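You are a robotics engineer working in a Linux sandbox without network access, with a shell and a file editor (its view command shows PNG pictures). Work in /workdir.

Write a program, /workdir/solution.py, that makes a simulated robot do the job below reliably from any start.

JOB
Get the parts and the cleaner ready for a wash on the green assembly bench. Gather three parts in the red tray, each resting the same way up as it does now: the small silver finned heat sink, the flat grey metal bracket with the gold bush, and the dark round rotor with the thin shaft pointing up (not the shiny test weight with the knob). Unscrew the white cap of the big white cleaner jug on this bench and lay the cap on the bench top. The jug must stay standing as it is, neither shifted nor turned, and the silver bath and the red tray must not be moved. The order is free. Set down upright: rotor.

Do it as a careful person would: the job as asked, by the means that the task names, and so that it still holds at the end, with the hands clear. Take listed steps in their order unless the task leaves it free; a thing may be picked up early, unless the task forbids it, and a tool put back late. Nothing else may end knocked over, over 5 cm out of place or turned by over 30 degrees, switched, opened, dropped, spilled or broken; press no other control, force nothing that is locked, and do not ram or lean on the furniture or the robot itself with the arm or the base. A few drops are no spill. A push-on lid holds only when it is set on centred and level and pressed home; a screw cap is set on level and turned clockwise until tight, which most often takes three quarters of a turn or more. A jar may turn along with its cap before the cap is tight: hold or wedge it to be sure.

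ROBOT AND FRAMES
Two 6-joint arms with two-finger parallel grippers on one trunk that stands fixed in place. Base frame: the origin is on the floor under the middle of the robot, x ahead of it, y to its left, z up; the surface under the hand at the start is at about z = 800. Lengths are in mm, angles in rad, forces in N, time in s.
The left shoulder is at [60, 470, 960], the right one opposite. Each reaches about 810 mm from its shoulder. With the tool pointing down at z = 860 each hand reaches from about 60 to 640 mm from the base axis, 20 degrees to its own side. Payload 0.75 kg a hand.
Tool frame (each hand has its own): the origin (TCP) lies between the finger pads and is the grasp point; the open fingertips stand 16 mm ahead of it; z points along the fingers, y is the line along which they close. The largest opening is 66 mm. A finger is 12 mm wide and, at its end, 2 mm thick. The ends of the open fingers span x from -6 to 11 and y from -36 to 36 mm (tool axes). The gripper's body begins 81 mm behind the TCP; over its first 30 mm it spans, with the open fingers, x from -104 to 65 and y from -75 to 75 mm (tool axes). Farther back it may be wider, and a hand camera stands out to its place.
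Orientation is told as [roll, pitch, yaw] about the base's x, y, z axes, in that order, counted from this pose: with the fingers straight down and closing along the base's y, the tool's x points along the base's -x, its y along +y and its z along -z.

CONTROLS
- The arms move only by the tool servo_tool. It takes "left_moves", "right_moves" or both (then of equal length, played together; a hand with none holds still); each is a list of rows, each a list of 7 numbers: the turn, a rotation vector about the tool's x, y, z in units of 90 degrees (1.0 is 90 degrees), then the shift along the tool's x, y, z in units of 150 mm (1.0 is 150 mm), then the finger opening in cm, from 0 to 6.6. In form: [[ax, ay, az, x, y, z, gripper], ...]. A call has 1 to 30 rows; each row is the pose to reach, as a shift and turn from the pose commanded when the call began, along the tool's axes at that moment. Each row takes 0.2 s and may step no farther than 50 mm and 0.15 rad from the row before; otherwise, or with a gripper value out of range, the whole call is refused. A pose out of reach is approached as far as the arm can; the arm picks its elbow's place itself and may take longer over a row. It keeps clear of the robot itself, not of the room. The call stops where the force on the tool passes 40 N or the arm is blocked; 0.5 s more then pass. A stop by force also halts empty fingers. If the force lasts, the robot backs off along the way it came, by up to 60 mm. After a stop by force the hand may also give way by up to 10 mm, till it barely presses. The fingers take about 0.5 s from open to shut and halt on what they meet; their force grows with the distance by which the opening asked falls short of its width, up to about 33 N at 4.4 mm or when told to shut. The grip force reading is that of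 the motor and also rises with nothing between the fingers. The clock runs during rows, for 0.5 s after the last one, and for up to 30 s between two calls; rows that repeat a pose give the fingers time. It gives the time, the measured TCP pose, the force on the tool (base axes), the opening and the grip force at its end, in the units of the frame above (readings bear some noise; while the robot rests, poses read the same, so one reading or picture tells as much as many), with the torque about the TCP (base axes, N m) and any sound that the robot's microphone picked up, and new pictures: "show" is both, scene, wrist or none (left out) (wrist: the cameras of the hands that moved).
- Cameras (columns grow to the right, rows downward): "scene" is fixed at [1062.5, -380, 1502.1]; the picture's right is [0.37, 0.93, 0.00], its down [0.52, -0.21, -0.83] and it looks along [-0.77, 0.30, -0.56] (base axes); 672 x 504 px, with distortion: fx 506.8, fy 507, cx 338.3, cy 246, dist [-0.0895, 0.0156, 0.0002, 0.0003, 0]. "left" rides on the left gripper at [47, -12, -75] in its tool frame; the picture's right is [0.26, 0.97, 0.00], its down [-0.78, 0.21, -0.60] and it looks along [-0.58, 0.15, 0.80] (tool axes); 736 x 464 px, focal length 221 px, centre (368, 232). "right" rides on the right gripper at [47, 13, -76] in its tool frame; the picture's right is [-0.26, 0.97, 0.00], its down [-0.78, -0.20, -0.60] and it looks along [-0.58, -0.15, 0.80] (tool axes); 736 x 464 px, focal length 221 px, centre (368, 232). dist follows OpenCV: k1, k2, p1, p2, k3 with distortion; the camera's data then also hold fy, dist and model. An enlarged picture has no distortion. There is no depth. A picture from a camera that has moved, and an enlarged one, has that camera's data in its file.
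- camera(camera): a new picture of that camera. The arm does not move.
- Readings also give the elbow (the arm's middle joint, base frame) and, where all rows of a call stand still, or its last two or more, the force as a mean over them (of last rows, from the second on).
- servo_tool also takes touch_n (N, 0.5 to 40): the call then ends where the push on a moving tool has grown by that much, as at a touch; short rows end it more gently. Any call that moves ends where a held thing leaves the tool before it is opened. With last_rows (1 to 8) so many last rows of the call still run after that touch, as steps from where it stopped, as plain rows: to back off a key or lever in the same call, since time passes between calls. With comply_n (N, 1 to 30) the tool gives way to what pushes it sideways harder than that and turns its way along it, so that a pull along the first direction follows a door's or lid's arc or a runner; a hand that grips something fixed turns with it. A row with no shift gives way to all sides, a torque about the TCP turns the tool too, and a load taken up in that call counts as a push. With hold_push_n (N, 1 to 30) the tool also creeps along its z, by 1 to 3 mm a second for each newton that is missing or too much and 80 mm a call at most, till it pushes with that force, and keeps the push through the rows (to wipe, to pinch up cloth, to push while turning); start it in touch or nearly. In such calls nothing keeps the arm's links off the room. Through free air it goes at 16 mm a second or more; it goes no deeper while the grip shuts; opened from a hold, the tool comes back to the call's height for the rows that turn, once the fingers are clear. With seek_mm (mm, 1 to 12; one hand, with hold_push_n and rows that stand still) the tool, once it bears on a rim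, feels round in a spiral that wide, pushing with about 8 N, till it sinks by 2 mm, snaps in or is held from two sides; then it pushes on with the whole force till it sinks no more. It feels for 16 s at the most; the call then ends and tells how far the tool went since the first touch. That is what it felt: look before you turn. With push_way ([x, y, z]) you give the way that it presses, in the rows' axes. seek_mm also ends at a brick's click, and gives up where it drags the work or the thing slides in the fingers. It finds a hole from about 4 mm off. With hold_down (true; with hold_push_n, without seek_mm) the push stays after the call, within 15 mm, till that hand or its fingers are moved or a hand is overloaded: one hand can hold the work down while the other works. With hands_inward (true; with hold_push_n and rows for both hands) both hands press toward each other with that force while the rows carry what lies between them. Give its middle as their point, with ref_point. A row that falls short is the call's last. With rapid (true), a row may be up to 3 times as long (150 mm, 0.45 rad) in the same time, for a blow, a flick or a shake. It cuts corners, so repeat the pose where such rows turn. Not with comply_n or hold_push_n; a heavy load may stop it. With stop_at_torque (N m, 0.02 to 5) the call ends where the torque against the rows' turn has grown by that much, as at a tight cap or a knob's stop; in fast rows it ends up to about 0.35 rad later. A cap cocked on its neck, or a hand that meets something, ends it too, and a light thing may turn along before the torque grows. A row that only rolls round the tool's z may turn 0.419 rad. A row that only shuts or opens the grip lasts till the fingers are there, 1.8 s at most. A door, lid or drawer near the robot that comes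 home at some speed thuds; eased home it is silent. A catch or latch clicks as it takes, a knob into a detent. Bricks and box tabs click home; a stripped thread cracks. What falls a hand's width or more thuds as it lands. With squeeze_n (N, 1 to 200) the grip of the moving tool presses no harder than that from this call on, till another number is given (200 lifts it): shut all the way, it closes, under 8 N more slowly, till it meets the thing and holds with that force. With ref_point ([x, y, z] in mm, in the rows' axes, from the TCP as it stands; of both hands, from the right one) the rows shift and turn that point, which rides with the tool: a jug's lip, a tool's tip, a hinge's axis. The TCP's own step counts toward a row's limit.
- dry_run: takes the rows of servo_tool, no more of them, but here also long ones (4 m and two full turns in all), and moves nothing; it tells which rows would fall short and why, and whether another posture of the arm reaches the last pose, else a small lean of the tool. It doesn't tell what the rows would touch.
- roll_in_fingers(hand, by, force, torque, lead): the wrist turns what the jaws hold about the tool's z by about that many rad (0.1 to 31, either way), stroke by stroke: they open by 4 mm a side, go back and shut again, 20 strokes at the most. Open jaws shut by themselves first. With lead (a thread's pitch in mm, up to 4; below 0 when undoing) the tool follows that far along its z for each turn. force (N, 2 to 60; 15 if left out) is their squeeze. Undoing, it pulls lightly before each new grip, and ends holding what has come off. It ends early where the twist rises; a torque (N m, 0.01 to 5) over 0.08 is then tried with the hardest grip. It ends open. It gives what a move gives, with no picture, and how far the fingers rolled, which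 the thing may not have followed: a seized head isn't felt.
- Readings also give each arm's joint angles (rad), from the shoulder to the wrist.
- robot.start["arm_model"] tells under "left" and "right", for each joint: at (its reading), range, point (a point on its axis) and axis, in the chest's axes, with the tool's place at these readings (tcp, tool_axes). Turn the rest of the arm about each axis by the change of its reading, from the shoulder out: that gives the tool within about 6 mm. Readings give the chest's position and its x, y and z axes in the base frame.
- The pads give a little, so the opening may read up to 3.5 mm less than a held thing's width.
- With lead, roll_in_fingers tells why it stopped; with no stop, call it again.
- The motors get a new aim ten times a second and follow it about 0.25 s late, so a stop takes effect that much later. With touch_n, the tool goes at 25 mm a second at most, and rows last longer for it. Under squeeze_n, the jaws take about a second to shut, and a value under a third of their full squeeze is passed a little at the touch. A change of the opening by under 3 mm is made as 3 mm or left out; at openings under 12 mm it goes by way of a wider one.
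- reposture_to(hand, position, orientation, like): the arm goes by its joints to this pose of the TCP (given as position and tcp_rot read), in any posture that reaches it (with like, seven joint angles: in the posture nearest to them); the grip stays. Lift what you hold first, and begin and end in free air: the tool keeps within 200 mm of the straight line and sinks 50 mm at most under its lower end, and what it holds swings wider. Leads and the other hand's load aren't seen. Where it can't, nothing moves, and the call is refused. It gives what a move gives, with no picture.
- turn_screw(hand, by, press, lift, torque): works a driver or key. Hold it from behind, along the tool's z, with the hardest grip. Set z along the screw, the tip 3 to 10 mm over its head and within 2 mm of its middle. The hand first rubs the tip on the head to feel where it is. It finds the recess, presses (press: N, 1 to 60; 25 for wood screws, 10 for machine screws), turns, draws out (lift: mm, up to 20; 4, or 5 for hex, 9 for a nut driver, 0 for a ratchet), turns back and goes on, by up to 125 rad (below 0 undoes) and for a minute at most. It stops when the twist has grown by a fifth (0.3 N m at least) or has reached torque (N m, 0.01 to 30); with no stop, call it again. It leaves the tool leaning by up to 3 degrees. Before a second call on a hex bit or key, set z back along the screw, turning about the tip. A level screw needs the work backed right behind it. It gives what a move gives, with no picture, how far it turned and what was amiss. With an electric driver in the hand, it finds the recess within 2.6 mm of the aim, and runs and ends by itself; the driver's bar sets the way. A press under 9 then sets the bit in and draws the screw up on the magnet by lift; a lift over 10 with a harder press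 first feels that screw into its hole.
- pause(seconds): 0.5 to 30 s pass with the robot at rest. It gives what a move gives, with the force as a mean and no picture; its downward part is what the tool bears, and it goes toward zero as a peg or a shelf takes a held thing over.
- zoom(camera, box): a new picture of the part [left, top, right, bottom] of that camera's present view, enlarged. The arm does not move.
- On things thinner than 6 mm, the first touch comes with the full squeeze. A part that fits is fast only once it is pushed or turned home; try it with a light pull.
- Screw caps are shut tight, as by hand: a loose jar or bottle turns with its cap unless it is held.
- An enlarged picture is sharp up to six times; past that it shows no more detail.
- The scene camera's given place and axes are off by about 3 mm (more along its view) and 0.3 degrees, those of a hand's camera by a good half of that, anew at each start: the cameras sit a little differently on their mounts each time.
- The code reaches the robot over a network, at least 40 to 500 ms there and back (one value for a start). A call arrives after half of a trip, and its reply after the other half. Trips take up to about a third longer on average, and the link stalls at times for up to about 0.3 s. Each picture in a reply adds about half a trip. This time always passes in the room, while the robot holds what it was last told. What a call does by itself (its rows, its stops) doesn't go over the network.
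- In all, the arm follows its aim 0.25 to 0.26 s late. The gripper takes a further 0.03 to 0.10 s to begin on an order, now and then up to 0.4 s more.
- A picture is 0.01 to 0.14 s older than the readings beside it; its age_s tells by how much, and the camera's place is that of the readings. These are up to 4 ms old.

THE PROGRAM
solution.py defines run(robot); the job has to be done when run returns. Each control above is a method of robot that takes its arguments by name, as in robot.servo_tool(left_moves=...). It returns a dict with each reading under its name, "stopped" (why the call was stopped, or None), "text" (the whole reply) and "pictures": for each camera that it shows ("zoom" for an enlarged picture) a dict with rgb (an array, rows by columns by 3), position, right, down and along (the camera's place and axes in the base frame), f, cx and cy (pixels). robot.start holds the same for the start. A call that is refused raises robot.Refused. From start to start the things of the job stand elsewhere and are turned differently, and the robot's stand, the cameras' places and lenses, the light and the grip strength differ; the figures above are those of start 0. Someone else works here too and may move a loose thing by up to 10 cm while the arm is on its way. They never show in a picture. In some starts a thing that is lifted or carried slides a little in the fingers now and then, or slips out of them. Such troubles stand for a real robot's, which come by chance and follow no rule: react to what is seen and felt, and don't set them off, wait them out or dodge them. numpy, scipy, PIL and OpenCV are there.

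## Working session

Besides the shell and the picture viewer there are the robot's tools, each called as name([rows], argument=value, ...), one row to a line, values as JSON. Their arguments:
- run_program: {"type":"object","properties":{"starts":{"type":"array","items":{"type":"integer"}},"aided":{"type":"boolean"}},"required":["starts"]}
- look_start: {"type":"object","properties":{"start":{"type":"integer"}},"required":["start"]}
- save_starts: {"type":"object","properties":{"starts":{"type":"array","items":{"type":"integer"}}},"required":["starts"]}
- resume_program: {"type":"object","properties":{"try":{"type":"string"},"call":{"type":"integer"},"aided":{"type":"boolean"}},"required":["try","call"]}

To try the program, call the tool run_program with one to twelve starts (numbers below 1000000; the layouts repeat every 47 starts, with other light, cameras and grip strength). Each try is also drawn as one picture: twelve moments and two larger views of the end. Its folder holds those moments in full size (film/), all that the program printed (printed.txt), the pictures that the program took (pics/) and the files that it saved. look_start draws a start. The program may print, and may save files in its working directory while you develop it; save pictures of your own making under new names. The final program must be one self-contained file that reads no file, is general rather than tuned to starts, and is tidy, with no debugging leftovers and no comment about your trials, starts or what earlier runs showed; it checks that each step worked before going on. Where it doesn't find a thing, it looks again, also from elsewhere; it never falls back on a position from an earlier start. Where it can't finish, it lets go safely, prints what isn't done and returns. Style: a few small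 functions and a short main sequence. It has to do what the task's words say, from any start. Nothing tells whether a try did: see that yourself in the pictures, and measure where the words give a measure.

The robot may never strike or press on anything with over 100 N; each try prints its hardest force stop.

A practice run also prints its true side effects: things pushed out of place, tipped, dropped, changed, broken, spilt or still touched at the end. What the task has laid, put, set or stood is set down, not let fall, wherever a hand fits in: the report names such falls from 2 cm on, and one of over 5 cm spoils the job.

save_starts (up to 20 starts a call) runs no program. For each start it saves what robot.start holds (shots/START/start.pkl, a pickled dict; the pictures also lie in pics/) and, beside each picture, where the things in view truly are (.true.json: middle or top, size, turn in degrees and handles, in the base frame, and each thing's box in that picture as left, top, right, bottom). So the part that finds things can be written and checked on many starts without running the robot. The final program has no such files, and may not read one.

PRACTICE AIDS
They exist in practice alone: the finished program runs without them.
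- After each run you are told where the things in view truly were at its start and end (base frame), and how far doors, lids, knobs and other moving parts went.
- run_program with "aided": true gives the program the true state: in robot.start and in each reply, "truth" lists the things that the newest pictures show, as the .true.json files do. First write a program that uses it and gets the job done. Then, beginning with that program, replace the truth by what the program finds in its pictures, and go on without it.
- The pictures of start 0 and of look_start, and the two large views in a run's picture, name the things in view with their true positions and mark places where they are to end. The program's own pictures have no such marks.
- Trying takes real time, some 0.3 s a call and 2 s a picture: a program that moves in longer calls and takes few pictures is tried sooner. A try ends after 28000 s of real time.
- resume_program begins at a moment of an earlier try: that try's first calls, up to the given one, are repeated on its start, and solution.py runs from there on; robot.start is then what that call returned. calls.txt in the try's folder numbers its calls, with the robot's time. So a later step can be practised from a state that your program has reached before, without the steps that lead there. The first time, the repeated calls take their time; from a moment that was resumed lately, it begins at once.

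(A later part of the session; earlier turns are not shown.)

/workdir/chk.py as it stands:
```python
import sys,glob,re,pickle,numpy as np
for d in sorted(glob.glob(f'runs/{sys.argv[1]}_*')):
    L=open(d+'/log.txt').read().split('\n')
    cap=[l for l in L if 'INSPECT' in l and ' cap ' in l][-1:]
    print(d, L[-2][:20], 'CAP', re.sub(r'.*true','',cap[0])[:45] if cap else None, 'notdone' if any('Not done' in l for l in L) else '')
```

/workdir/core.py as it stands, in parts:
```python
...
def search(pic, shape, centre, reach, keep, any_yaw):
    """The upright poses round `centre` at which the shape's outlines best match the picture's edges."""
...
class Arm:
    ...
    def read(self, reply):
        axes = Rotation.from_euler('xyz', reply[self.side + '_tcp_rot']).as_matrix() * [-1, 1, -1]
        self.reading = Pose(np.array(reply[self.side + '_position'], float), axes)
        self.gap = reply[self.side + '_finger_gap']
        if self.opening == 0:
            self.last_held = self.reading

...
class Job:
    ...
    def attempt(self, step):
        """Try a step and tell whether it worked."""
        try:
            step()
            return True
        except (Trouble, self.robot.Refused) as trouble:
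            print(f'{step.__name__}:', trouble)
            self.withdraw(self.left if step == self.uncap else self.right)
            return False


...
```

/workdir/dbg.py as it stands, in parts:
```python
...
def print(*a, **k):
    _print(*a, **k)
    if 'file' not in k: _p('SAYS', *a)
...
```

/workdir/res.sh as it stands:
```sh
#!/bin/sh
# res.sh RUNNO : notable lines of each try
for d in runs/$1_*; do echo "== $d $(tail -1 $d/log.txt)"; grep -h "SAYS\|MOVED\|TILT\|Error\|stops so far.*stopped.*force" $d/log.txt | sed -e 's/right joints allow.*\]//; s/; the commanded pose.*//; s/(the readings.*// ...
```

run_program(starts=[59,73,74,75,77,79,80,63,60,54], aided=true)

```text
start 59: the program ran to its end; ended at 234 s after 166 calls; force stops 0; side effects: none; picture: runs/038_start59/film.png
truly, at the start (base frame, mm): heat sink middle [394.0, -398.0, 811.0], turned 132.0 degrees; tray middle [406.0, -50.0, 811.0], turned -27.0 degrees; bracket middle [571.0, -380.0, 811.0], turned 83.0 degrees; magnet rotor middle [595.0, -151.0, 825.0], turned -128.0 degrees; cleaner jug middle [399.0, 216.0, 997.0], turned 0.0 degrees; assembly bench top top [654.0, 300.0, 800.0], turned -90.0 degrees; cleaner jug cap middle [354.0, 216.0, 1108.0], turned 0.0 degrees; ultrasonic bath middle [395.0, 220.0, 890.0], turned 0.0 degrees; bracket bush middle [571.0, -380.0, 823.0], slid to 0.0 (shut 0.0, open 8.0)
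truly, at the end (base frame, mm): heat sink middle [431.0, -94.0, 815.0], turned -120.0 degrees; tray middle [406.0, -50.0, 811.0], turned -27.0 degrees; bracket middle [365.0, -29.0, 815.0], turned 31.0 degrees; magnet rotor middle [470.0, -33.0, 829.0], turned -83.0 degrees; cleaner jug middle [399.0, 217.0, 997.0], turned 0.0 degrees; assembly bench top top [654.0, 300.0, 800.0], turned -90.0 degrees; cleaner jug cap middle [359.0, 452.0, 811.0], turned -171.0 degrees; ultrasonic bath middle [395.0, 220.0, 890.0], turned 0.0 degrees
truly, parts that move: bracket bush slides from 0 (shut) to 8 (open) mm: 0 at the start, 0 to 0 on the way, 0 at the end; ultrasonic bath timer knob turns from 0 (shut) to 270 (open) degrees: 0 at the start, 0 to 0 on the way, 0 at the end; ultrasonic bath power button slides from 0 (shut) to 2 (open) mm: -0 at the start, -0 to -0 on the way, -0 at the end; control unit screw slides from 0 (shut) to 6 (open) mm: 0 at the start, 0 to 6 on the way, 0 at the end; control unit lid turns from 0 (shut) to 110 (open) degrees: -0 at the start, -0 to -0 on the way, -0 at the end; control unit lid turns from 0 (shut) to 110 (open) degrees: -0 at the start, -0 to -0 on the way, -0 at the end; control unit lid turns from 0 (shut) to 110 (open) degrees: -0 at the start, -0 to -0 on the way, -0 at the end; connector pin row slides from 0 (shut) to 6 (open) mm: 0 at the start, 0 to 0 on the way, 0 at the end

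start 73: the program ran to its end; ended at 248 s after 161 calls; force stops 0; side effects: none; picture: runs/038_start73/film.png
truly, at the start (base frame, mm): heat sink middle [360.0, -250.0, 811.0], turned -85.0 degrees; tray middle [392.0, -22.0, 811.0], turned -28.0 degrees; bracket middle [455.0, -344.0, 811.0], turned -61.0 degrees; magnet rotor middle [625.0, -309.0, 825.0], turned -135.0 degrees; cleaner jug middle [399.0, 289.0, 997.0], turned 0.0 degrees; assembly bench top top [654.0, 400.0, 800.0], turned -90.0 degrees; cleaner jug cap middle [354.0, 289.0, 1108.0], turned 0.0 degrees; ultrasonic bath middle [395.0, 292.0, 890.0], turned 0.0 degrees; bracket bush middle [455.0, -344.0, 823.0], slid to 0.0 (shut 0.0, open 8.0); ultrasonic bath timer knob middle [429.0, 195.0, 832.0], turned to 0.0 degrees (shut 0.0, open 270.0)
truly, at the end (base frame, mm): heat sink middle [346.0, -27.0, 815.0], turned -121.0 degrees; tray middle [392.0, -22.0, 811.0], turned -28.0 degrees; bracket middle [432.0, -54.0, 815.0], turned 60.0 degrees; magnet rotor middle [379.0, 34.0, 829.0], turned -135.0 degrees; cleaner jug middle [399.0, 288.0, 997.0], turned 1.0 degrees; assembly bench top top [654.0, 400.0, 800.0], turned -90.0 degrees; ultrasonic bath middle [395.0, 292.0, 890.0], turned 0.0 degrees; cleaner jug cap middle [344.0, 512.0, 811.0], turned -154.0 degrees; ultrasonic bath timer knob middle [429.0, 195.0, 832.0], turned to 0.0 degrees (shut 0.0, open 270.0)
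truly, parts that move: bracket bush slides from 0 (shut) to 8 (open) mm: 0 at the start, 0 to 0 on the way, 0 at the end; ultrasonic bath timer knob turns from 0 (shut) to 270 (open) degrees: 0 at the start, 0 to 0 on the way, 0 at the end; ultrasonic bath power button slides from 0 (shut) to 2 (open) mm: -0 at the start, -0 to -0 on the way, -0 at the end; control unit screw slides from 0 (shut) to 6 (open) mm: 0 at the start, 0 to 6 on the way, 0 at the end; control unit lid turns from 0 (shut) to 110 (open) degrees: -0 at the start, -0 to -0 on the way, -0 at the end; control unit lid turns from 0 (shut) to 110 (open) degrees: -0 at the start, -0 to -0 on the way, -0 at the end; control unit lid turns from 0 (shut) to 110 (open) degrees: -0 at the start, -0 to -0 on the way, -0 at the end; connector pin row slides from 0 (shut) to 6 (open) mm: 0 at the start, 0 to 0 on the way, 0 at the end

start 74: the program ran to its end; ended at 285 s after 172 calls; force stops 0; side effects: none; picture: runs/038_start74/film.png
truly, at the start (base frame, mm): heat sink middle [417.0, -362.0, 811.0], turned 27.0 degrees; tray middle [489.0, 11.0, 811.0], turned 180.0 degrees; bracket middle [540.0, -386.0, 811.0], turned 63.0 degrees; magnet rotor middle [692.0, -389.0, 825.0], turned 134.0 degrees; cleaner jug middle [449.0, 229.0, 997.0], turned 0.0 degrees; assembly bench top top [704.0, 350.0, 800.0], turned -90.0 degrees; cleaner jug cap middle [404.0, 229.0, 1108.0], turned 0.0 degrees; ultrasonic bath middle [445.0, 233.0, 890.0], turned 0.0 degrees; bracket bush middle [540.0, -386.0, 823.0], slid to 0.0 (shut 0.0, open 8.0)
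truly, at the end (base frame, mm): heat sink middle [406.0, 6.0, 815.0], turned 0.0 degrees; tray middle [489.0, 11.0, 811.0], turned 179.0 degrees; bracket middle [483.0, 11.0, 815.0], turned 90.0 degrees; magnet rotor middle [551.0, 27.0, 829.0], turned 150.0 degrees; cleaner jug middle [448.0, 229.0, 997.0], turned 0.0 degrees; assembly bench top top [704.0, 350.0, 800.0], turned -90.0 degrees; cleaner jug cap middle [405.0, 454.0, 811.0], turned -163.0 degrees; ultrasonic bath middle [445.0, 233.0, 890.0], turned 0.0 degrees
truly, parts that move: bracket bush slides from 0 (shut) to 8 (open) mm: 0 at the start, 0 to 0 on the way, 0 at the end; ultrasonic bath timer knob turns from 0 (shut) to 270 (open) degrees: 0 at the start, 0 to 0 on the way, 0 at the end; ultrasonic bath power button slides from 0 (shut) to 2 (open) mm: -0 at the start, -0 to -0 on the way, -0 at the end; control unit screw slides from 0 (shut) to 6 (open) mm: 0 at the start, 0 to 6 on the way, 6 at the end; control unit lid turns from 0 (shut) to 110 (open) degrees: -0 at the start, -0 to -0 on the way, -0 at the end; control unit lid turns from 0 (shut) to 110 (open) degrees: -0 at the start, -0 to -0 on the way, -0 at the end; control unit lid turns from 0 (shut) to 110 (open) degrees: -0 at the start, -0 to -0 on the way, -0 at the end; connector pin row slides from 0 (shut) to 6 (open) mm: 0 at the start, 0 to 0 on the way, 0 at the end

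start 75: the program ran to its end; ended at 252 s after 184 calls; force stops 0; side effects: none; picture: runs/038_start75/film.png
truly, at the start (base frame, mm): heat sink middle [306.0, -217.0, 811.0], turned 112.0 degrees; tray middle [408.0, -37.0, 811.0], turned 38.0 degrees; bracket middle [592.0, -399.0, 811.0], turned -147.0 degrees; magnet rotor middle [635.0, -308.0, 825.0], turned -172.0 degrees; cleaner jug middle [399.0, 205.0, 997.0], turned 0.0 degrees; assembly bench top top [654.0, 300.0, 800.0], turned -90.0 degrees; cleaner jug cap middle [354.0, 205.0, 1108.0], turned 0.0 degrees; ultrasonic bath middle [395.0, 209.0, 890.0], turned 0.0 degrees; bracket bush middle [592.0, -399.0, 823.0], slid to 0.0 (shut 0.0, open 8.0)
truly, at the end (base frame, mm): heat sink middle [368.0, -82.0, 815.0], turned 74.0 degrees; tray middle [408.0, -37.0, 811.0], turned 38.0 degrees; bracket middle [464.0, -25.0, 815.0], turned -150.0 degrees; magnet rotor middle [375.0, -22.0, 829.0], turned -97.0 degrees; cleaner jug middle [398.0, 205.0, 997.0], turned 0.0 degrees; assembly bench top top [654.0, 300.0, 800.0], turned -90.0 degrees; cleaner jug cap middle [365.0, 430.0, 811.0], turned -170.0 degrees; ultrasonic bath middle [395.0, 209.0, 890.0], turned 0.0 degrees
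truly, parts that move: bracket bush slides from 0 (shut) to 8 (open) mm: 0 at the start, 0 to 0 on the way, 0 at the end; ultrasonic bath timer knob turns from 0 (shut) to 270 (open) degrees: 0 at the start, 0 to 0 on the way, 0 at the end; ultrasonic bath power button slides from 0 (shut) to 2 (open) mm: -0 at the start, -0 to -0 on the way, -0 at the end; control unit lid turns from 0 (shut) to 110 (open) degrees: -0 at the start, -0 to -0 on the way, -0 at the end; control unit lid turns from 0 (shut) to 110 (open) degrees: -0 at the start, -0 to -0 on the way, -0 at the end; control unit lid turns from 0 (shut) to 110 (open) degrees: -0 at the start, -0 to -0 on the way, -0 at the end; control unit screw slides from 0 (shut) to 6 (open) mm: 6 at the start, 0 to 6 on the way, 6 at the end; connector pin row slides from 0 (shut) to 6 (open) mm: 0 at the start, 0 to 0 on the way, 0 at the end

start 77: the program ran to its end; ended at 252 s after 166 calls; force stops 0; side effects: none; picture: runs/038_start77/film.png
truly, at the start (base frame, mm): heat sink middle [363.0, -215.0, 811.0], turned -125.0 degrees; tray middle [441.0, 3.0, 811.0], turned -168.0 degrees; bracket middle [479.0, -276.0, 811.0], turned 57.0 degrees; magnet rotor middle [598.0, -183.0, 825.0], turned -111.0 degrees; cleaner jug middle [449.0, 372.0, 997.0], turned 0.0 degrees; assembly bench top top [704.0, 450.0, 800.0], turned -90.0 degrees; cleaner jug cap middle [404.0, 372.0, 1108.0], turned 0.0 degrees; ultrasonic bath middle [445.0, 376.0, 890.0], turned 0.0 degrees; ultrasonic bath timer knob middle [479.0, 279.0, 832.0], turned to 0.0 degrees (shut 0.0, open 270.0); bracket bush middle [479.0, -276.0, 823.0], slid to 0.0 (shut 0.0, open 8.0); ultrasonic bath power button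 middle [539.0, 285.0, 826.0], slid to -0.0 (shut 0.0, open 2.0)
truly, at the end (base frame, mm): heat sink middle [388.0, -31.0, 815.0], turned -120.0 degrees; tray middle [441.0, 3.0, 811.0], turned -168.0 degrees; bracket middle [491.0, 7.0, 815.0], turned 31.0 degrees; magnet rotor middle [419.0, 29.0, 829.0], turned -52.0 degrees; cleaner jug middle [449.0, 373.0, 997.0], turned 0.0 degrees; assembly bench top top [704.0, 450.0, 800.0], turned -90.0 degrees; ultrasonic bath middle [445.0, 376.0, 890.0], turned 0.0 degrees; ultrasonic bath timer knob middle [479.0, 279.0, 832.0], turned to 0.0 degrees (shut 0.0, open 270.0); ultrasonic bath power button middle [539.0, 285.0, 826.0], slid to -0.0 (shut 0.0, open 2.0)
truly, parts that move: ultrasonic bath timer knob turns from 0 (shut) to 270 (open) degrees: 0 at the start, 0 to 0 on the way, 0 at the end; bracket bush slides from 0 (shut) to 8 (open) mm: 0 at the start, 0 to 0 on the way, 0 at the end; ultrasonic bath power button slides from 0 (shut) to 2 (open) mm: -0 at the start, -0 to -0 on the way, -0 at the end; control unit lid turns from 0 (shut) to 110 (open) degrees: -0 at the start, -0 to -0 on the way, -0 at the end; control unit screw slides from 0 (shut) to 6 (open) mm: 0 at the start, 0 to 6 on the way, 6 at the end; control unit lid turns from 0 (shut) to 110 (open) degrees: -0 at the start, -0 to -0 on the way, -0 at the end; control unit lid turns from 0 (shut) to 110 (open) degrees: -0 at the start, -0 to -0 on the way, -0 at the end; connector pin row slides from 0 (shut) to 6 (open) mm: 0 at the start, 0 to 0 on the way, 0 at the end

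start 79: the program ran to its end; ended at 377 s after 220 calls; force stops 0; side effects: none; picture: runs/038_start79/film.png
truly, at the start (base frame, mm): heat sink middle [394.0, -286.0, 811.0], turned 138.0 degrees; tray middle [451.0, -38.0, 811.0], turned 80.0 degrees; bracket middle [595.0, -194.0, 811.0], turned 94.0 degrees; magnet rotor middle [698.0, -237.0, 825.0], turned -100.0 degrees; cleaner jug middle [399.0, 284.0, 997.0], turned 0.0 degrees; assembly bench top top [654.0, 400.0, 800.0], turned -90.0 degrees; cleaner jug cap middle [354.0, 285.0, 1108.0], turned 0.0 degrees; ultrasonic bath middle [395.0, 288.0, 890.0], turned 0.0 degrees; ultrasonic bath timer knob middle [429.0, 191.0, 832.0], turned to 0.0 degrees (shut 0.0, open 270.0)
truly, at the end (base frame, mm): heat sink middle [449.0, -110.0, 815.0], turned -105.0 degrees; tray middle [451.0, -38.0, 811.0], turned 80.0 degrees; bracket middle [438.0, -15.0, 815.0], turned 101.0 degrees; magnet rotor middle [487.0, 26.0, 829.0], turned -55.0 degrees; cleaner jug middle [399.0, 284.0, 997.0], turned 0.0 degrees; assembly bench top top [654.0, 400.0, 800.0], turned -90.0 degrees; ultrasonic bath middle [395.0, 288.0, 890.0], turned 0.0 degrees; cleaner jug cap middle [361.0, 510.0, 811.0], turned -155.0 degrees; ultrasonic bath timer knob middle [429.0, 191.0, 832.0], turned to 0.0 degrees (shut 0.0, open 270.0)
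truly, parts that move: ultrasonic bath timer knob turns from 0 (shut) to 270 (open) degrees: 0 at the start, 0 to 0 on the way, 0 at the end; ultrasonic bath power button slides from 0 (shut) to 2 (open) mm: -0 at the start, -0 to -0 on the way, -0 at the end; control unit screw slides from 0 (shut) to 6 (open) mm: 0 at the start, 0 to 6 on the way, 6 at the end; control unit lid turns from 0 (shut) to 110 (open) degrees: -0 at the start, -0 to -0 on the way, -0 at the end; control unit lid turns from 0 (shut) to 110 (open) degrees: -0 at the start, -0 to -0 on the way, -0 at the end; control unit lid turns from 0 (shut) to 110 (open) degrees: -0 at the start, -0 to -0 on the way, -0 at the end; bracket bush slides from 0 (shut) to 8 (open) mm: 0 at the start, 0 to 0 on the way, 0 at the end; connector pin row slides from 0 (shut) to 6 (open) mm: 0 at the start, 0 to 0 on the way, 0 at the end
gather: stopped in row 5 (right hand): the held thing left the tool; the commanded pose is now the measured one
gather: stopped in row 5 (right hand): the held thing left the tool; the commanded pose is now the measured one

start 80: the program ran to its end; ended at 246 s after 163 calls; force stops 0; side effects: none; picture: runs/038_start80/film.png
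truly, at the start (base frame, mm): heat sink middle [358.0, -327.0, 811.0], turned -85.0 degrees; tray middle [466.0, -108.0, 811.0], turned 163.0 degrees; bracket middle [630.0, -386.0, 811.0], turned 108.0 degrees; magnet rotor middle [595.0, -259.0, 825.0], turned 24.0 degrees; cleaner jug middle [449.0, 243.0, 997.0], turned 0.0 degrees; assembly bench top top [704.0, 450.0, 800.0], turned -90.0 degrees; cleaner jug cap middle [404.0, 243.0, 1108.0], turned 0.0 degrees; ultrasonic bath middle [445.0, 247.0, 890.0], turned 0.0 degrees
truly, at the end (base frame, mm): heat sink middle [417.0, -122.0, 815.0], turned -120.0 degrees; tray middle [466.0, -108.0, 811.0], turned 163.0 degrees; bracket middle [508.0, -131.0, 815.0], turned -105.0 degrees; magnet rotor middle [455.0, -71.0, 829.0], turned 84.0 degrees; cleaner jug middle [449.0, 244.0, 997.0], turned 0.0 degrees; assembly bench top top [704.0, 450.0, 800.0], turned -90.0 degrees; ultrasonic bath middle [445.0, 247.0, 890.0], turned 0.0 degrees
truly, parts that move: ultrasonic bath timer knob turns from 0 (shut) to 270 (open) degrees: 0 at the start, 0 to 0 on the way, 0 at the end; ultrasonic bath power button slides from 0 (shut) to 2 (open) mm: -0 at the start, -0 to -0 on the way, -0 at the end; control unit screw slides from 0 (shut) to 6 (open) mm: 0 at the start, 0 to 6 on the way, 0 at the end; control unit lid turns from 0 (shut) to 110 (open) degrees: -0 at the start, -0 to -0 on the way, -0 at the end; control unit lid turns from 0 (shut) to 110 (open) degrees: -0 at the start, -0 to -0 on the way, -0 at the end; control unit lid turns from 0 (shut) to 110 (open) degrees: -0 at the start, -0 to -0 on the way, -0 at the end; bracket bush slides from 0 (shut) to 8 (open) mm: 0 at the start, 0 to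 0 on the way, 0 at the end; connector pin row slides from 0 (shut) to 6 (open) mm: 0 at the start, 0 to 0 on the way, 0 at the end

start 63: the program ran to its end; ended at 252 s after 182 calls; force stops 2, the hardest at 40 N; side effects: none; picture: runs/038_start63/film.png
truly, at the start (base frame, mm): heat sink middle [381.0, -295.0, 811.0], turned -144.0 degrees; tray middle [454.0, 36.0, 811.0], turned -148.0 degrees; bracket middle [519.0, -276.0, 811.0], turned -95.0 degrees; magnet rotor middle [711.0, -137.0, 825.0], turned 14.0 degrees; cleaner jug middle [449.0, 341.0, 997.0], turned 0.0 degrees; assembly bench top top [704.0, 550.0, 800.0], turned -90.0 degrees; cleaner jug cap middle [404.0, 341.0, 1108.0], turned 0.0 degrees; ultrasonic bath middle [445.0, 345.0, 890.0], turned 0.0 degrees; ultrasonic bath timer knob middle [479.0, 248.0, 832.0], turned to 0.0 degrees (shut 0.0, open 270.0); bracket bush middle [519.0, -276.0, 823.0], slid to 0.0 (shut 0.0, open 8.0)
truly, at the end (base frame, mm): heat sink middle [381.0, 3.0, 815.0], turned -149.0 degrees; tray middle [454.0, 36.0, 811.0], turned -148.0 degrees; bracket middle [440.0, 26.0, 815.0], turned -73.0 degrees; magnet rotor middle [499.0, 89.0, 829.0], turned 44.0 degrees; cleaner jug middle [449.0, 343.0, 997.0], turned -1.0 degrees; assembly bench top top [704.0, 550.0, 800.0], turned -90.0 degrees; ultrasonic bath middle [445.0, 345.0, 890.0], turned 0.0 degrees; cleaner jug cap middle [409.0, 572.0, 811.0], turned -146.0 degrees; ultrasonic bath timer knob middle [479.0, 248.0, 832.0], turned to 0.0 degrees (shut 0.0, open 270.0)
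truly, parts that move: ultrasonic bath timer knob turns from 0 (shut) to 270 (open) degrees: 0 at the start, 0 to 0 on the way, 0 at the end; bracket bush slides from 0 (shut) to 8 (open) mm: 0 at the start, 0 to 0 on the way, 0 at the end; ultrasonic bath power button slides from 0 (shut) to 2 (open) mm: -0 at the start, -0 to -0 on the way, -0 at the end; control unit screw slides from 0 (shut) to 6 (open) mm: 0 at the start, 0 to 6 on the way, 6 at the end; control unit lid turns from 0 (shut) to 110 (open) degrees: -0 at the start, -0 to -0 on the way, -0 at the end; control unit lid turns from 0 (shut) to 110 (open) degrees: -0 at the start, -0 to -0 on the way, -0 at the end; control unit lid turns from 0 (shut) to 110 (open) degrees: -0 at the start, -0 to -0 on the way, -0 at the end; connector pin row slides from 0 (shut) to 6 (open) mm: 0 at the start, 0 to 0 on the way, 0 at the end

start 60: the program ran to its end; ended at 240 s after 165 calls; force stops 0; side effects: none; picture: runs/038_start60/film.png
truly, at the start (base frame, mm): heat sink middle [402.0, -307.0, 811.0], turned 81.0 degrees; tray middle [417.0, -41.0, 811.0], turned -178.0 degrees; bracket middle [493.0, -434.0, 811.0], turned 98.0 degrees; magnet rotor middle [645.0, -439.0, 825.0], turned -169.0 degrees; cleaner jug middle [399.0, 195.0, 997.0], turned 0.0 degrees; assembly bench top top [654.0, 400.0, 800.0], turned -90.0 degrees; cleaner jug cap middle [354.0, 195.0, 1108.0], turned 0.0 degrees; bracket bush middle [493.0, -434.0, 823.0], slid to 0.0 (shut 0.0, open 8.0); ultrasonic bath middle [395.0, 199.0, 890.0], turned 0.0 degrees
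truly, at the end (base frame, mm): heat sink middle [448.0, -67.0, 815.0], turned 90.0 degrees; tray middle [417.0, -41.0, 811.0], turned -178.0 degrees; bracket middle [365.0, -40.0, 815.0], turned -180.0 degrees; magnet rotor middle [465.0, -9.0, 829.0], turned -169.0 degrees; cleaner jug middle [398.0, 195.0, 997.0], turned 0.0 degrees; assembly bench top top [654.0, 400.0, 800.0], turned -90.0 degrees; cleaner jug cap middle [368.0, 425.0, 811.0], turned -162.0 degrees; ultrasonic bath middle [395.0, 199.0, 890.0], turned 0.0 degrees
truly, parts that move: bracket bush slides from 0 (shut) to 8 (open) mm: 0 at the start, 0 to 0 on the way, 0 at the end; ultrasonic bath timer knob turns from 0 (shut) to 270 (open) degrees: 0 at the start, 0 to 0 on the way, 0 at the end; ultrasonic bath power button slides from 0 (shut) to 2 (open) mm: -0 at the start, -0 to -0 on the way, -0 at the end; control unit screw slides from 0 (shut) to 6 (open) mm: 0 at the start, 0 to 6 on the way, 6 at the end; control unit lid turns from 0 (shut) to 110 (open) degrees: -0 at the start, -0 to -0 on the way, -0 at the end; control unit lid turns from 0 (shut) to 110 (open) degrees: -0 at the start, -0 to -0 on the way, -0 at the end; control unit lid turns from 0 (shut) to 110 (open) degrees: -0 at the start, -0 to -0 on the way, -0 at the end; connector pin row slides from 0 (shut) to 6 (open) mm: 0 at the start, 0 to 0 on the way, 0 at the end

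start 54: the program ran to its end; ended at 306 s after 177 calls; force stops 0; side effects: none; picture: runs/038_start54/film.png
truly, at the start (base frame, mm): heat sink middle [523.0, -164.0, 811.0], turned -77.0 degrees; tray middle [455.0, 62.0, 811.0], turned 81.0 degrees; bracket middle [557.0, -311.0, 811.0], turned -115.0 degrees; magnet rotor middle [731.0, -336.0, 825.0], turned -173.0 degrees; cleaner jug middle [499.0, 294.0, 997.0], turned 0.0 degrees; assembly bench top top [754.0, 400.0, 800.0], turned -90.0 degrees; cleaner jug cap middle [454.0, 295.0, 1108.0], turned 0.0 degrees; ultrasonic bath middle [495.0, 298.0, 890.0], turned 0.0 degrees; bracket bush middle [557.0, -311.0, 823.0], slid to 0.0 (shut 0.0, open 8.0)
truly, at the end (base frame, mm): heat sink middle [416.0, 12.0, 815.0], turned 179.0 degrees; tray middle [455.0, 62.0, 811.0], turned 81.0 degrees; bracket middle [453.0, 102.0, 815.0], turned -122.0 degrees; magnet rotor middle [484.0, -12.0, 829.0], turned -175.0 degrees; cleaner jug middle [499.0, 294.0, 997.0], turned 1.0 degrees; assembly bench top top [754.0, 400.0, 800.0], turned -90.0 degrees; cleaner jug cap middle [458.0, 525.0, 811.0], turned -156.0 degrees; ultrasonic bath middle [495.0, 298.0, 890.0], turned 0.0 degrees
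truly, parts that move: bracket bush slides from 0 (shut) to 8 (open) mm: 0 at the start, 0 to 0 on the way, 0 at the end; ultrasonic bath timer knob turns from 0 (shut) to 270 (open) degrees: 0 at the start, 0 to 0 on the way, 0 at the end; ultrasonic bath power button slides from 0 (shut) to 2 (open) mm: -0 at the start, -0 to -0 on the way, -0 at the end; control unit screw slides from 0 (shut) to 6 (open) mm: 0 at the start, 0 to 6 on the way, 0 at the end; control unit lid turns from 0 (shut) to 110 (open) degrees: -0 at the start, -0 to -0 on the way, -0 at the end; control unit lid turns from 0 (shut) to 110 (open) degrees: -0 at the start, -0 to -0 on the way, -0 at the end; control unit lid turns from 0 (shut) to 110 (open) degrees: -0 at the start, -0 to -0 on the way, -0 at the end; connector pin row slides from 0 (shut) to 6 (open) mm: 0 at the start, 0 to 0 on the way, 0 at the end
```

```bash
cd /workdir; python chk.py 038 | cut -c1-80; ./res.sh 038 | grep -v "^==.*END" | cut -c1-140; python - <<'E'
import glob,re,numpy as np
for f in sorted(glob.glob('runs/038*/log.txt')):
    out=[]
    for l in open(f):
        m=re.search(r'INSPECT (\d+) tray \[([^\]]*)\] \[([^\]]*)\] .*true \[([^\]]*)\]',l)
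        if m:
            sc=[float(x) for x in m[2].split(',')][-9:]
            out.append(f"{max(sc)} {(np.array(m[3].split(),float)-np.array(m[4].split(','),float)+[0,0,11]).round().astype(int)}")
    tr=re.findall(r'TRAY \[(?:.*, )?([\d.]+)\] (\w)',open(f).read())
    print(f[5:-8],' | '.join(out),' '.join(a+b for a,b in tr))
E
```

```text
runs/038_start54 [177 306s] END CAP  [458.0, 525.0, 811.0] -156.0 tilt 0 skew [-
runs/038_start59 [166 234s] END CAP  [359.0, 452.0, 811.0] -171.0 tilt 0 skew [-
runs/038_start60 [165 240s] END CAP  [368.0, 425.0, 811.0] -162.0 tilt 0 skew [-
runs/038_start63 [182 252s] END CAP  [409.0, 572.0, 811.0] -146.0 tilt 0 skew [1
runs/038_start73 [161 248s] END CAP  [344.0, 512.0, 811.0] -154.0 tilt 0 skew [-
runs/038_start74 [172 285s] END CAP  [405.0, 454.0, 811.0] -163.0 tilt 0 skew [-
runs/038_start75 [184 252s] END CAP  [365.0, 430.0, 811.0] -170.0 tilt 0 skew [-
runs/038_start77 [166 252s] END CAP  [417.0, 598.0, 811.0] -149.0 tilt 0 skew [ 
runs/038_start79 [220 376s] END CAP  [361.0, 510.0, 811.0] -155.0 tilt 0 skew [-
runs/038_start80 [163 246s] END CAP  [401.0, 470.0, 811.0] -163.0 tilt 0 skew [-
[93 129s] TEXT / stops so far: 1, the hardest at 40 N / stopped in row 2 (right hand): the force on the tool passed its limit at 40 N 
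[94 131s] TEXT / stops so far: 2, the hardest at 40 N / stopped in row 6 (right hand): the force on the tool passed its limit at 40 N 
[22 31s] MOVED cleaner jug [399, 289, 997] 0 [399, 287, 997] 1
[138 245s] SAYS gather: stopped in row 5 (right hand): the held thing left the tool
[168 292s] SAYS gather: stopped in row 5 (right hand): the held thing left the tool
038_start54 0.95 [2 7 0] | 0.95 [2 6 1] 0.94F 0.82F 0.94F 0.84F 0.94F 0.82F
038_start59 0.94 [-3 10  7] | 0.94 [-4  7  6] 0.92F 0.81F 0.92F 0.8F 0.92F 0.79F
038_start60 0.95 [-1  3  1] | 0.95 [-1  2  0] 0.94F 0.78F 0.94F 0.84F 0.94F 0.86F
038_start63 0.95 [-4  5  3] | 0.95 [-2  2  3] 0.96F 0.61F 0.96F 0.82F 0.96F 0.67F
038_start73 0.94 [-1  3  2] | 0.94 [-2  3  1] 0.88F 0.74F 0.88F 0.74F 0.88F 0.68F
038_start74 0.94 [ 0  3 -3] | 0.95 [ 0  2 -4] 0.95F 0.79F 0.95F 0.87F 0.95F 0.87F
038_start75 0.95 [ 2  1 -1] | 0.95 [-7  2  1] 0.95F 0.88F 0.95F 0.82F 0.95F 0.88F
038_start77 0.95 [ 3 -5 -2] | 0.95 [ 3 -6 -3] 0.94F 0.87F 0.94F 0.87F 0.94F 0.84F
038_start79 0.94 [ 1  0 -1] | 0.94 [ 0  0 -2] | 0.94 [ 1  0 -2] | 0.94 [ 1  0 -2] 0.95F 0.82F 0.95F 0.87F 0.95F 0.95F 0.95F 0.78F
038_start80 0.95 [-2  2  0] | 0.95 [-2  2  1] 0.95F 0.88F 0.95F 0.87F 0.95F 0.76F
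```

```bash
cd /workdir; cp core.py core_v8.py; python - <<'E'
s=open('core.py').read()
def rep(a,b):
    global s
    assert s.count(a)==1,(s.count(a),a)
    s=s.replace(a,b)
rep("print(f'{step.__name__}:', trouble)","print(f'The step \"{step.__name__}\" did not work out: {trouble}')")
open('core.py','w').write(s)
E
cp core.py solution.py; awk 'length>120{print FILENAME": "FNR": "length}' solution.py; grep -n "truth\|open(\|pickle\|print(" solution.py; python - <<'E'
import ast,re
src=open('/workdir/solution.py').read(); t=ast.parse(src)
defs=[n.name for n in ast.walk(t) if isinstance(n,(ast.FunctionDef,ast.ClassDef))]
defs+=[x.id for n in t.body if isinstance(n,ast.Assign) for g in n.targets for x in ast.walk(g) if isinstance(x,ast.Name)]
defs+=[a.name for n in t.body if isinstance(n,(ast.Import,ast.ImportFrom)) for a in n.names]
print('unused:',[d for d in defs if len(re.findall(r'\b'+re.escape(d)+r'\b',src))<2])
print('longest:',sorted(((n.end_lineno-n.lineno+1,n.name) for n in ast.walk(t) if isinstance(n,ast.FunctionDef)),reverse=True)[:6])
E
sed -n '/def lower/,$p' solution.py
```

```text
1003:            print(f'The step "{step.__name__}" did not work out: {trouble}')
1022:            print(f'Not done: the {name} is not known to be in its place.')
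unused: ['run', 'numpy']
longest: [(38, 'search'), (29, 'uncap'), (27, 'refine'), (25, 'inspect'), (20, 'offers'), (16, 'unscrew')]
    def lower(self, arm, name, spot, grip):
        """Lower the thing onto the spot; tells whether it got down there without meeting something."""
        target = spot.then(release(name, grip))
        arm.reach(target.raised(30), 3, 25)
        arm.move(target, 8)
        return arm.pose.place[2] < target.place[2] + 16

    def let_go(self, arm, name, spot, grip):
        """Open the fingers, draw back and see where the thing stands."""
        target = spot.then(release(name, grip))
        arm.grip(min(arm.gap + 14, OPEN))
        arm.move(target.raised(55), 20)
        arm.grip(OPEN)
        arm.move(target.backed(70, 20))
        return self.measure(arm, name, spot)

    def stand_up(self, arm, name):
        """Take a part that lies on its side and stand it on the bench again."""
        places = self.bare_places(self.scene, arm.cells.mean(0) - [0, 60, 0])
        _, grip, spot = self.hover(arm, [name], places[::3])
        self.take(arm, name, grip)
        self.carry(arm, name, spot, grip)
        self.lower(arm, name, spot, grip)
        self.let_go(arm, name, spot, grip)

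    def put_in_tray(self, arm, name, spot, grip):
        """Set the held part down in the tray, at another spot if the tray has moved or something is in the way."""
        for _ in range(4):
            self.carry(arm, name, spot, grip)
            if not self.tray_has_moved() and self.lower(arm, name, spot, grip):
                return self.let_go(arm, name, spot, grip)
            others = [place for place in self.tray_places() if np.linalg.norm(place - spot.place) > 30]
            spot = best_spot(arm, name, grip, others, self.things)
        raise Trouble(f'the {name} finds no place in the tray')

    def gather(self):
        """Bring the next part into the tray."""
        arm = self.right
        names = self.find(arm, *self.missing)
        self.tray_has_moved()
        upright = [name for name in names if self.things[name].tilt < TIPPED]
        for name in names:
            if name not in upright and (self.tries[name] < 4 or not upright):
                return self.stand_up(arm, name)
        name, grip, spot = self.hover(arm, upright, self.tray_places())
        if self.confirm(name, self.things[name]):
            return
        self.take(arm, name, grip)
        if not self.confirm(name, self.put_in_tray(arm, name, spot, grip)):
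            raise Trouble(f'the {name} is not in the tray')

    def unscrew(self, arm):
        """Turn the gripped cap stroke by stroke, till it follows a light pull."""
        while self.strokes < 2 * STROKES:
            arm.shut_on('cap')
            arm.roll(STROKE)
            self.strokes += 1
            if self.strokes >= STROKES:
                start = arm.pose
                with suppress(Trouble):
                    arm.move(start.raised(10), 4)
                if arm.holds('cap') and arm.pose.place[2] > start.place[2] + 5:
                    return
                arm.move(start, 5)
            arm.grip(58)
            arm.roll(-STROKE)
        raise Trouble('the cap does not come off')

    def uncap(self):
        """Take the cap off the jug and lay it on the bench."""
        arm, grip = self.left, Pose(UP * 19, tool_axes(0, 0))
        if self.cap_off:
            self.find(arm, 'cap')
            arm.travel(arm.lookout(self.things['cap'].place, 1160))
            cap = self.measure(arm, 'cap', self.things['cap'])
        else:
            self.find(arm, 'bath')
            guess = self.things['bath']
            arm.travel(guess.raised(CAP_BASE).then(grip).backed(65))
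            jug = arm.inspect('bath', guess)
            places = self.bare_places(arm.look, guess.place + [50, 280, 0])
            cap = standing(jug.place + UP * CAP_BASE, jug.yaw - STROKE / 2)
            arm.reach(cap.then(grip).backed(30), 3, 25)
            arm.reach(cap.then(grip).backed(8), 2, 12)
            if arm.reach(arm.inspect('cap', cap).then(grip), 1.2, 12) > 4:
                raise Trouble('the fingers do not get round the cap')
            self.unscrew(arm)
            arm.move(arm.pose.raised(40), 15)
            self.cap_off = True
            spot = best_spot(arm, 'cap', grip, places, self.things)
            arm.cross(spot.then(grip).raised(arm.pose.place[2] - spot.then(grip).place[2]))
            self.lower(arm, 'cap', spot, grip)
            cap = self.let_go(arm, 'cap', spot, grip)
        if abs(cap.place[2] - BENCH) > 20:
            raise Trouble('the cap does not lie on the bench')
        self.done.add('cap')
        arm.park()

    def withdraw(self, arm):
        """Put down what the hand still carries, let go and draw the hand back."""
        with suppress(Trouble, self.robot.Refused):
            if arm.opening == 0 and arm.gap > 20 and (arm is self.right or self.cap_off):
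                arm.move(arm.pose.raised(BENCH + 19 - arm.pose.place[2]), 10)
        with suppress(Trouble, self.robot.Refused):
            arm.grip(min(arm.gap + 14, OPEN))
            arm.move(arm.pose.raised(55), 20)
            arm.grip(OPEN)
            arm.park()

    def attempt(self, step):
        """Try a step and tell whether it worked."""
        try:
            step()
            return True
        except (Trouble, self.robot.Refused) as trouble:
            print(f'The step "{step.__name__}" did not work out: {trouble}')
            self.withdraw(self.left if step == self.uncap else self.right)
            return False


def run(robot):
    job = Job(robot)
    for _ in range(3):
        if 'cap' not in job.done:
            job.attempt(job.uncap)
    for _ in range(10):
        if job.attempt(job.survey):
            if not job.missing:
                break
            while job.missing and job.attempt(job.gather):
                pass
    job.attempt(job.right.park)
    for name in (*PARTS, 'cap'):
        if name not in job.done:
            print(f'Not done: the {name} is not known to be in its place.')
```

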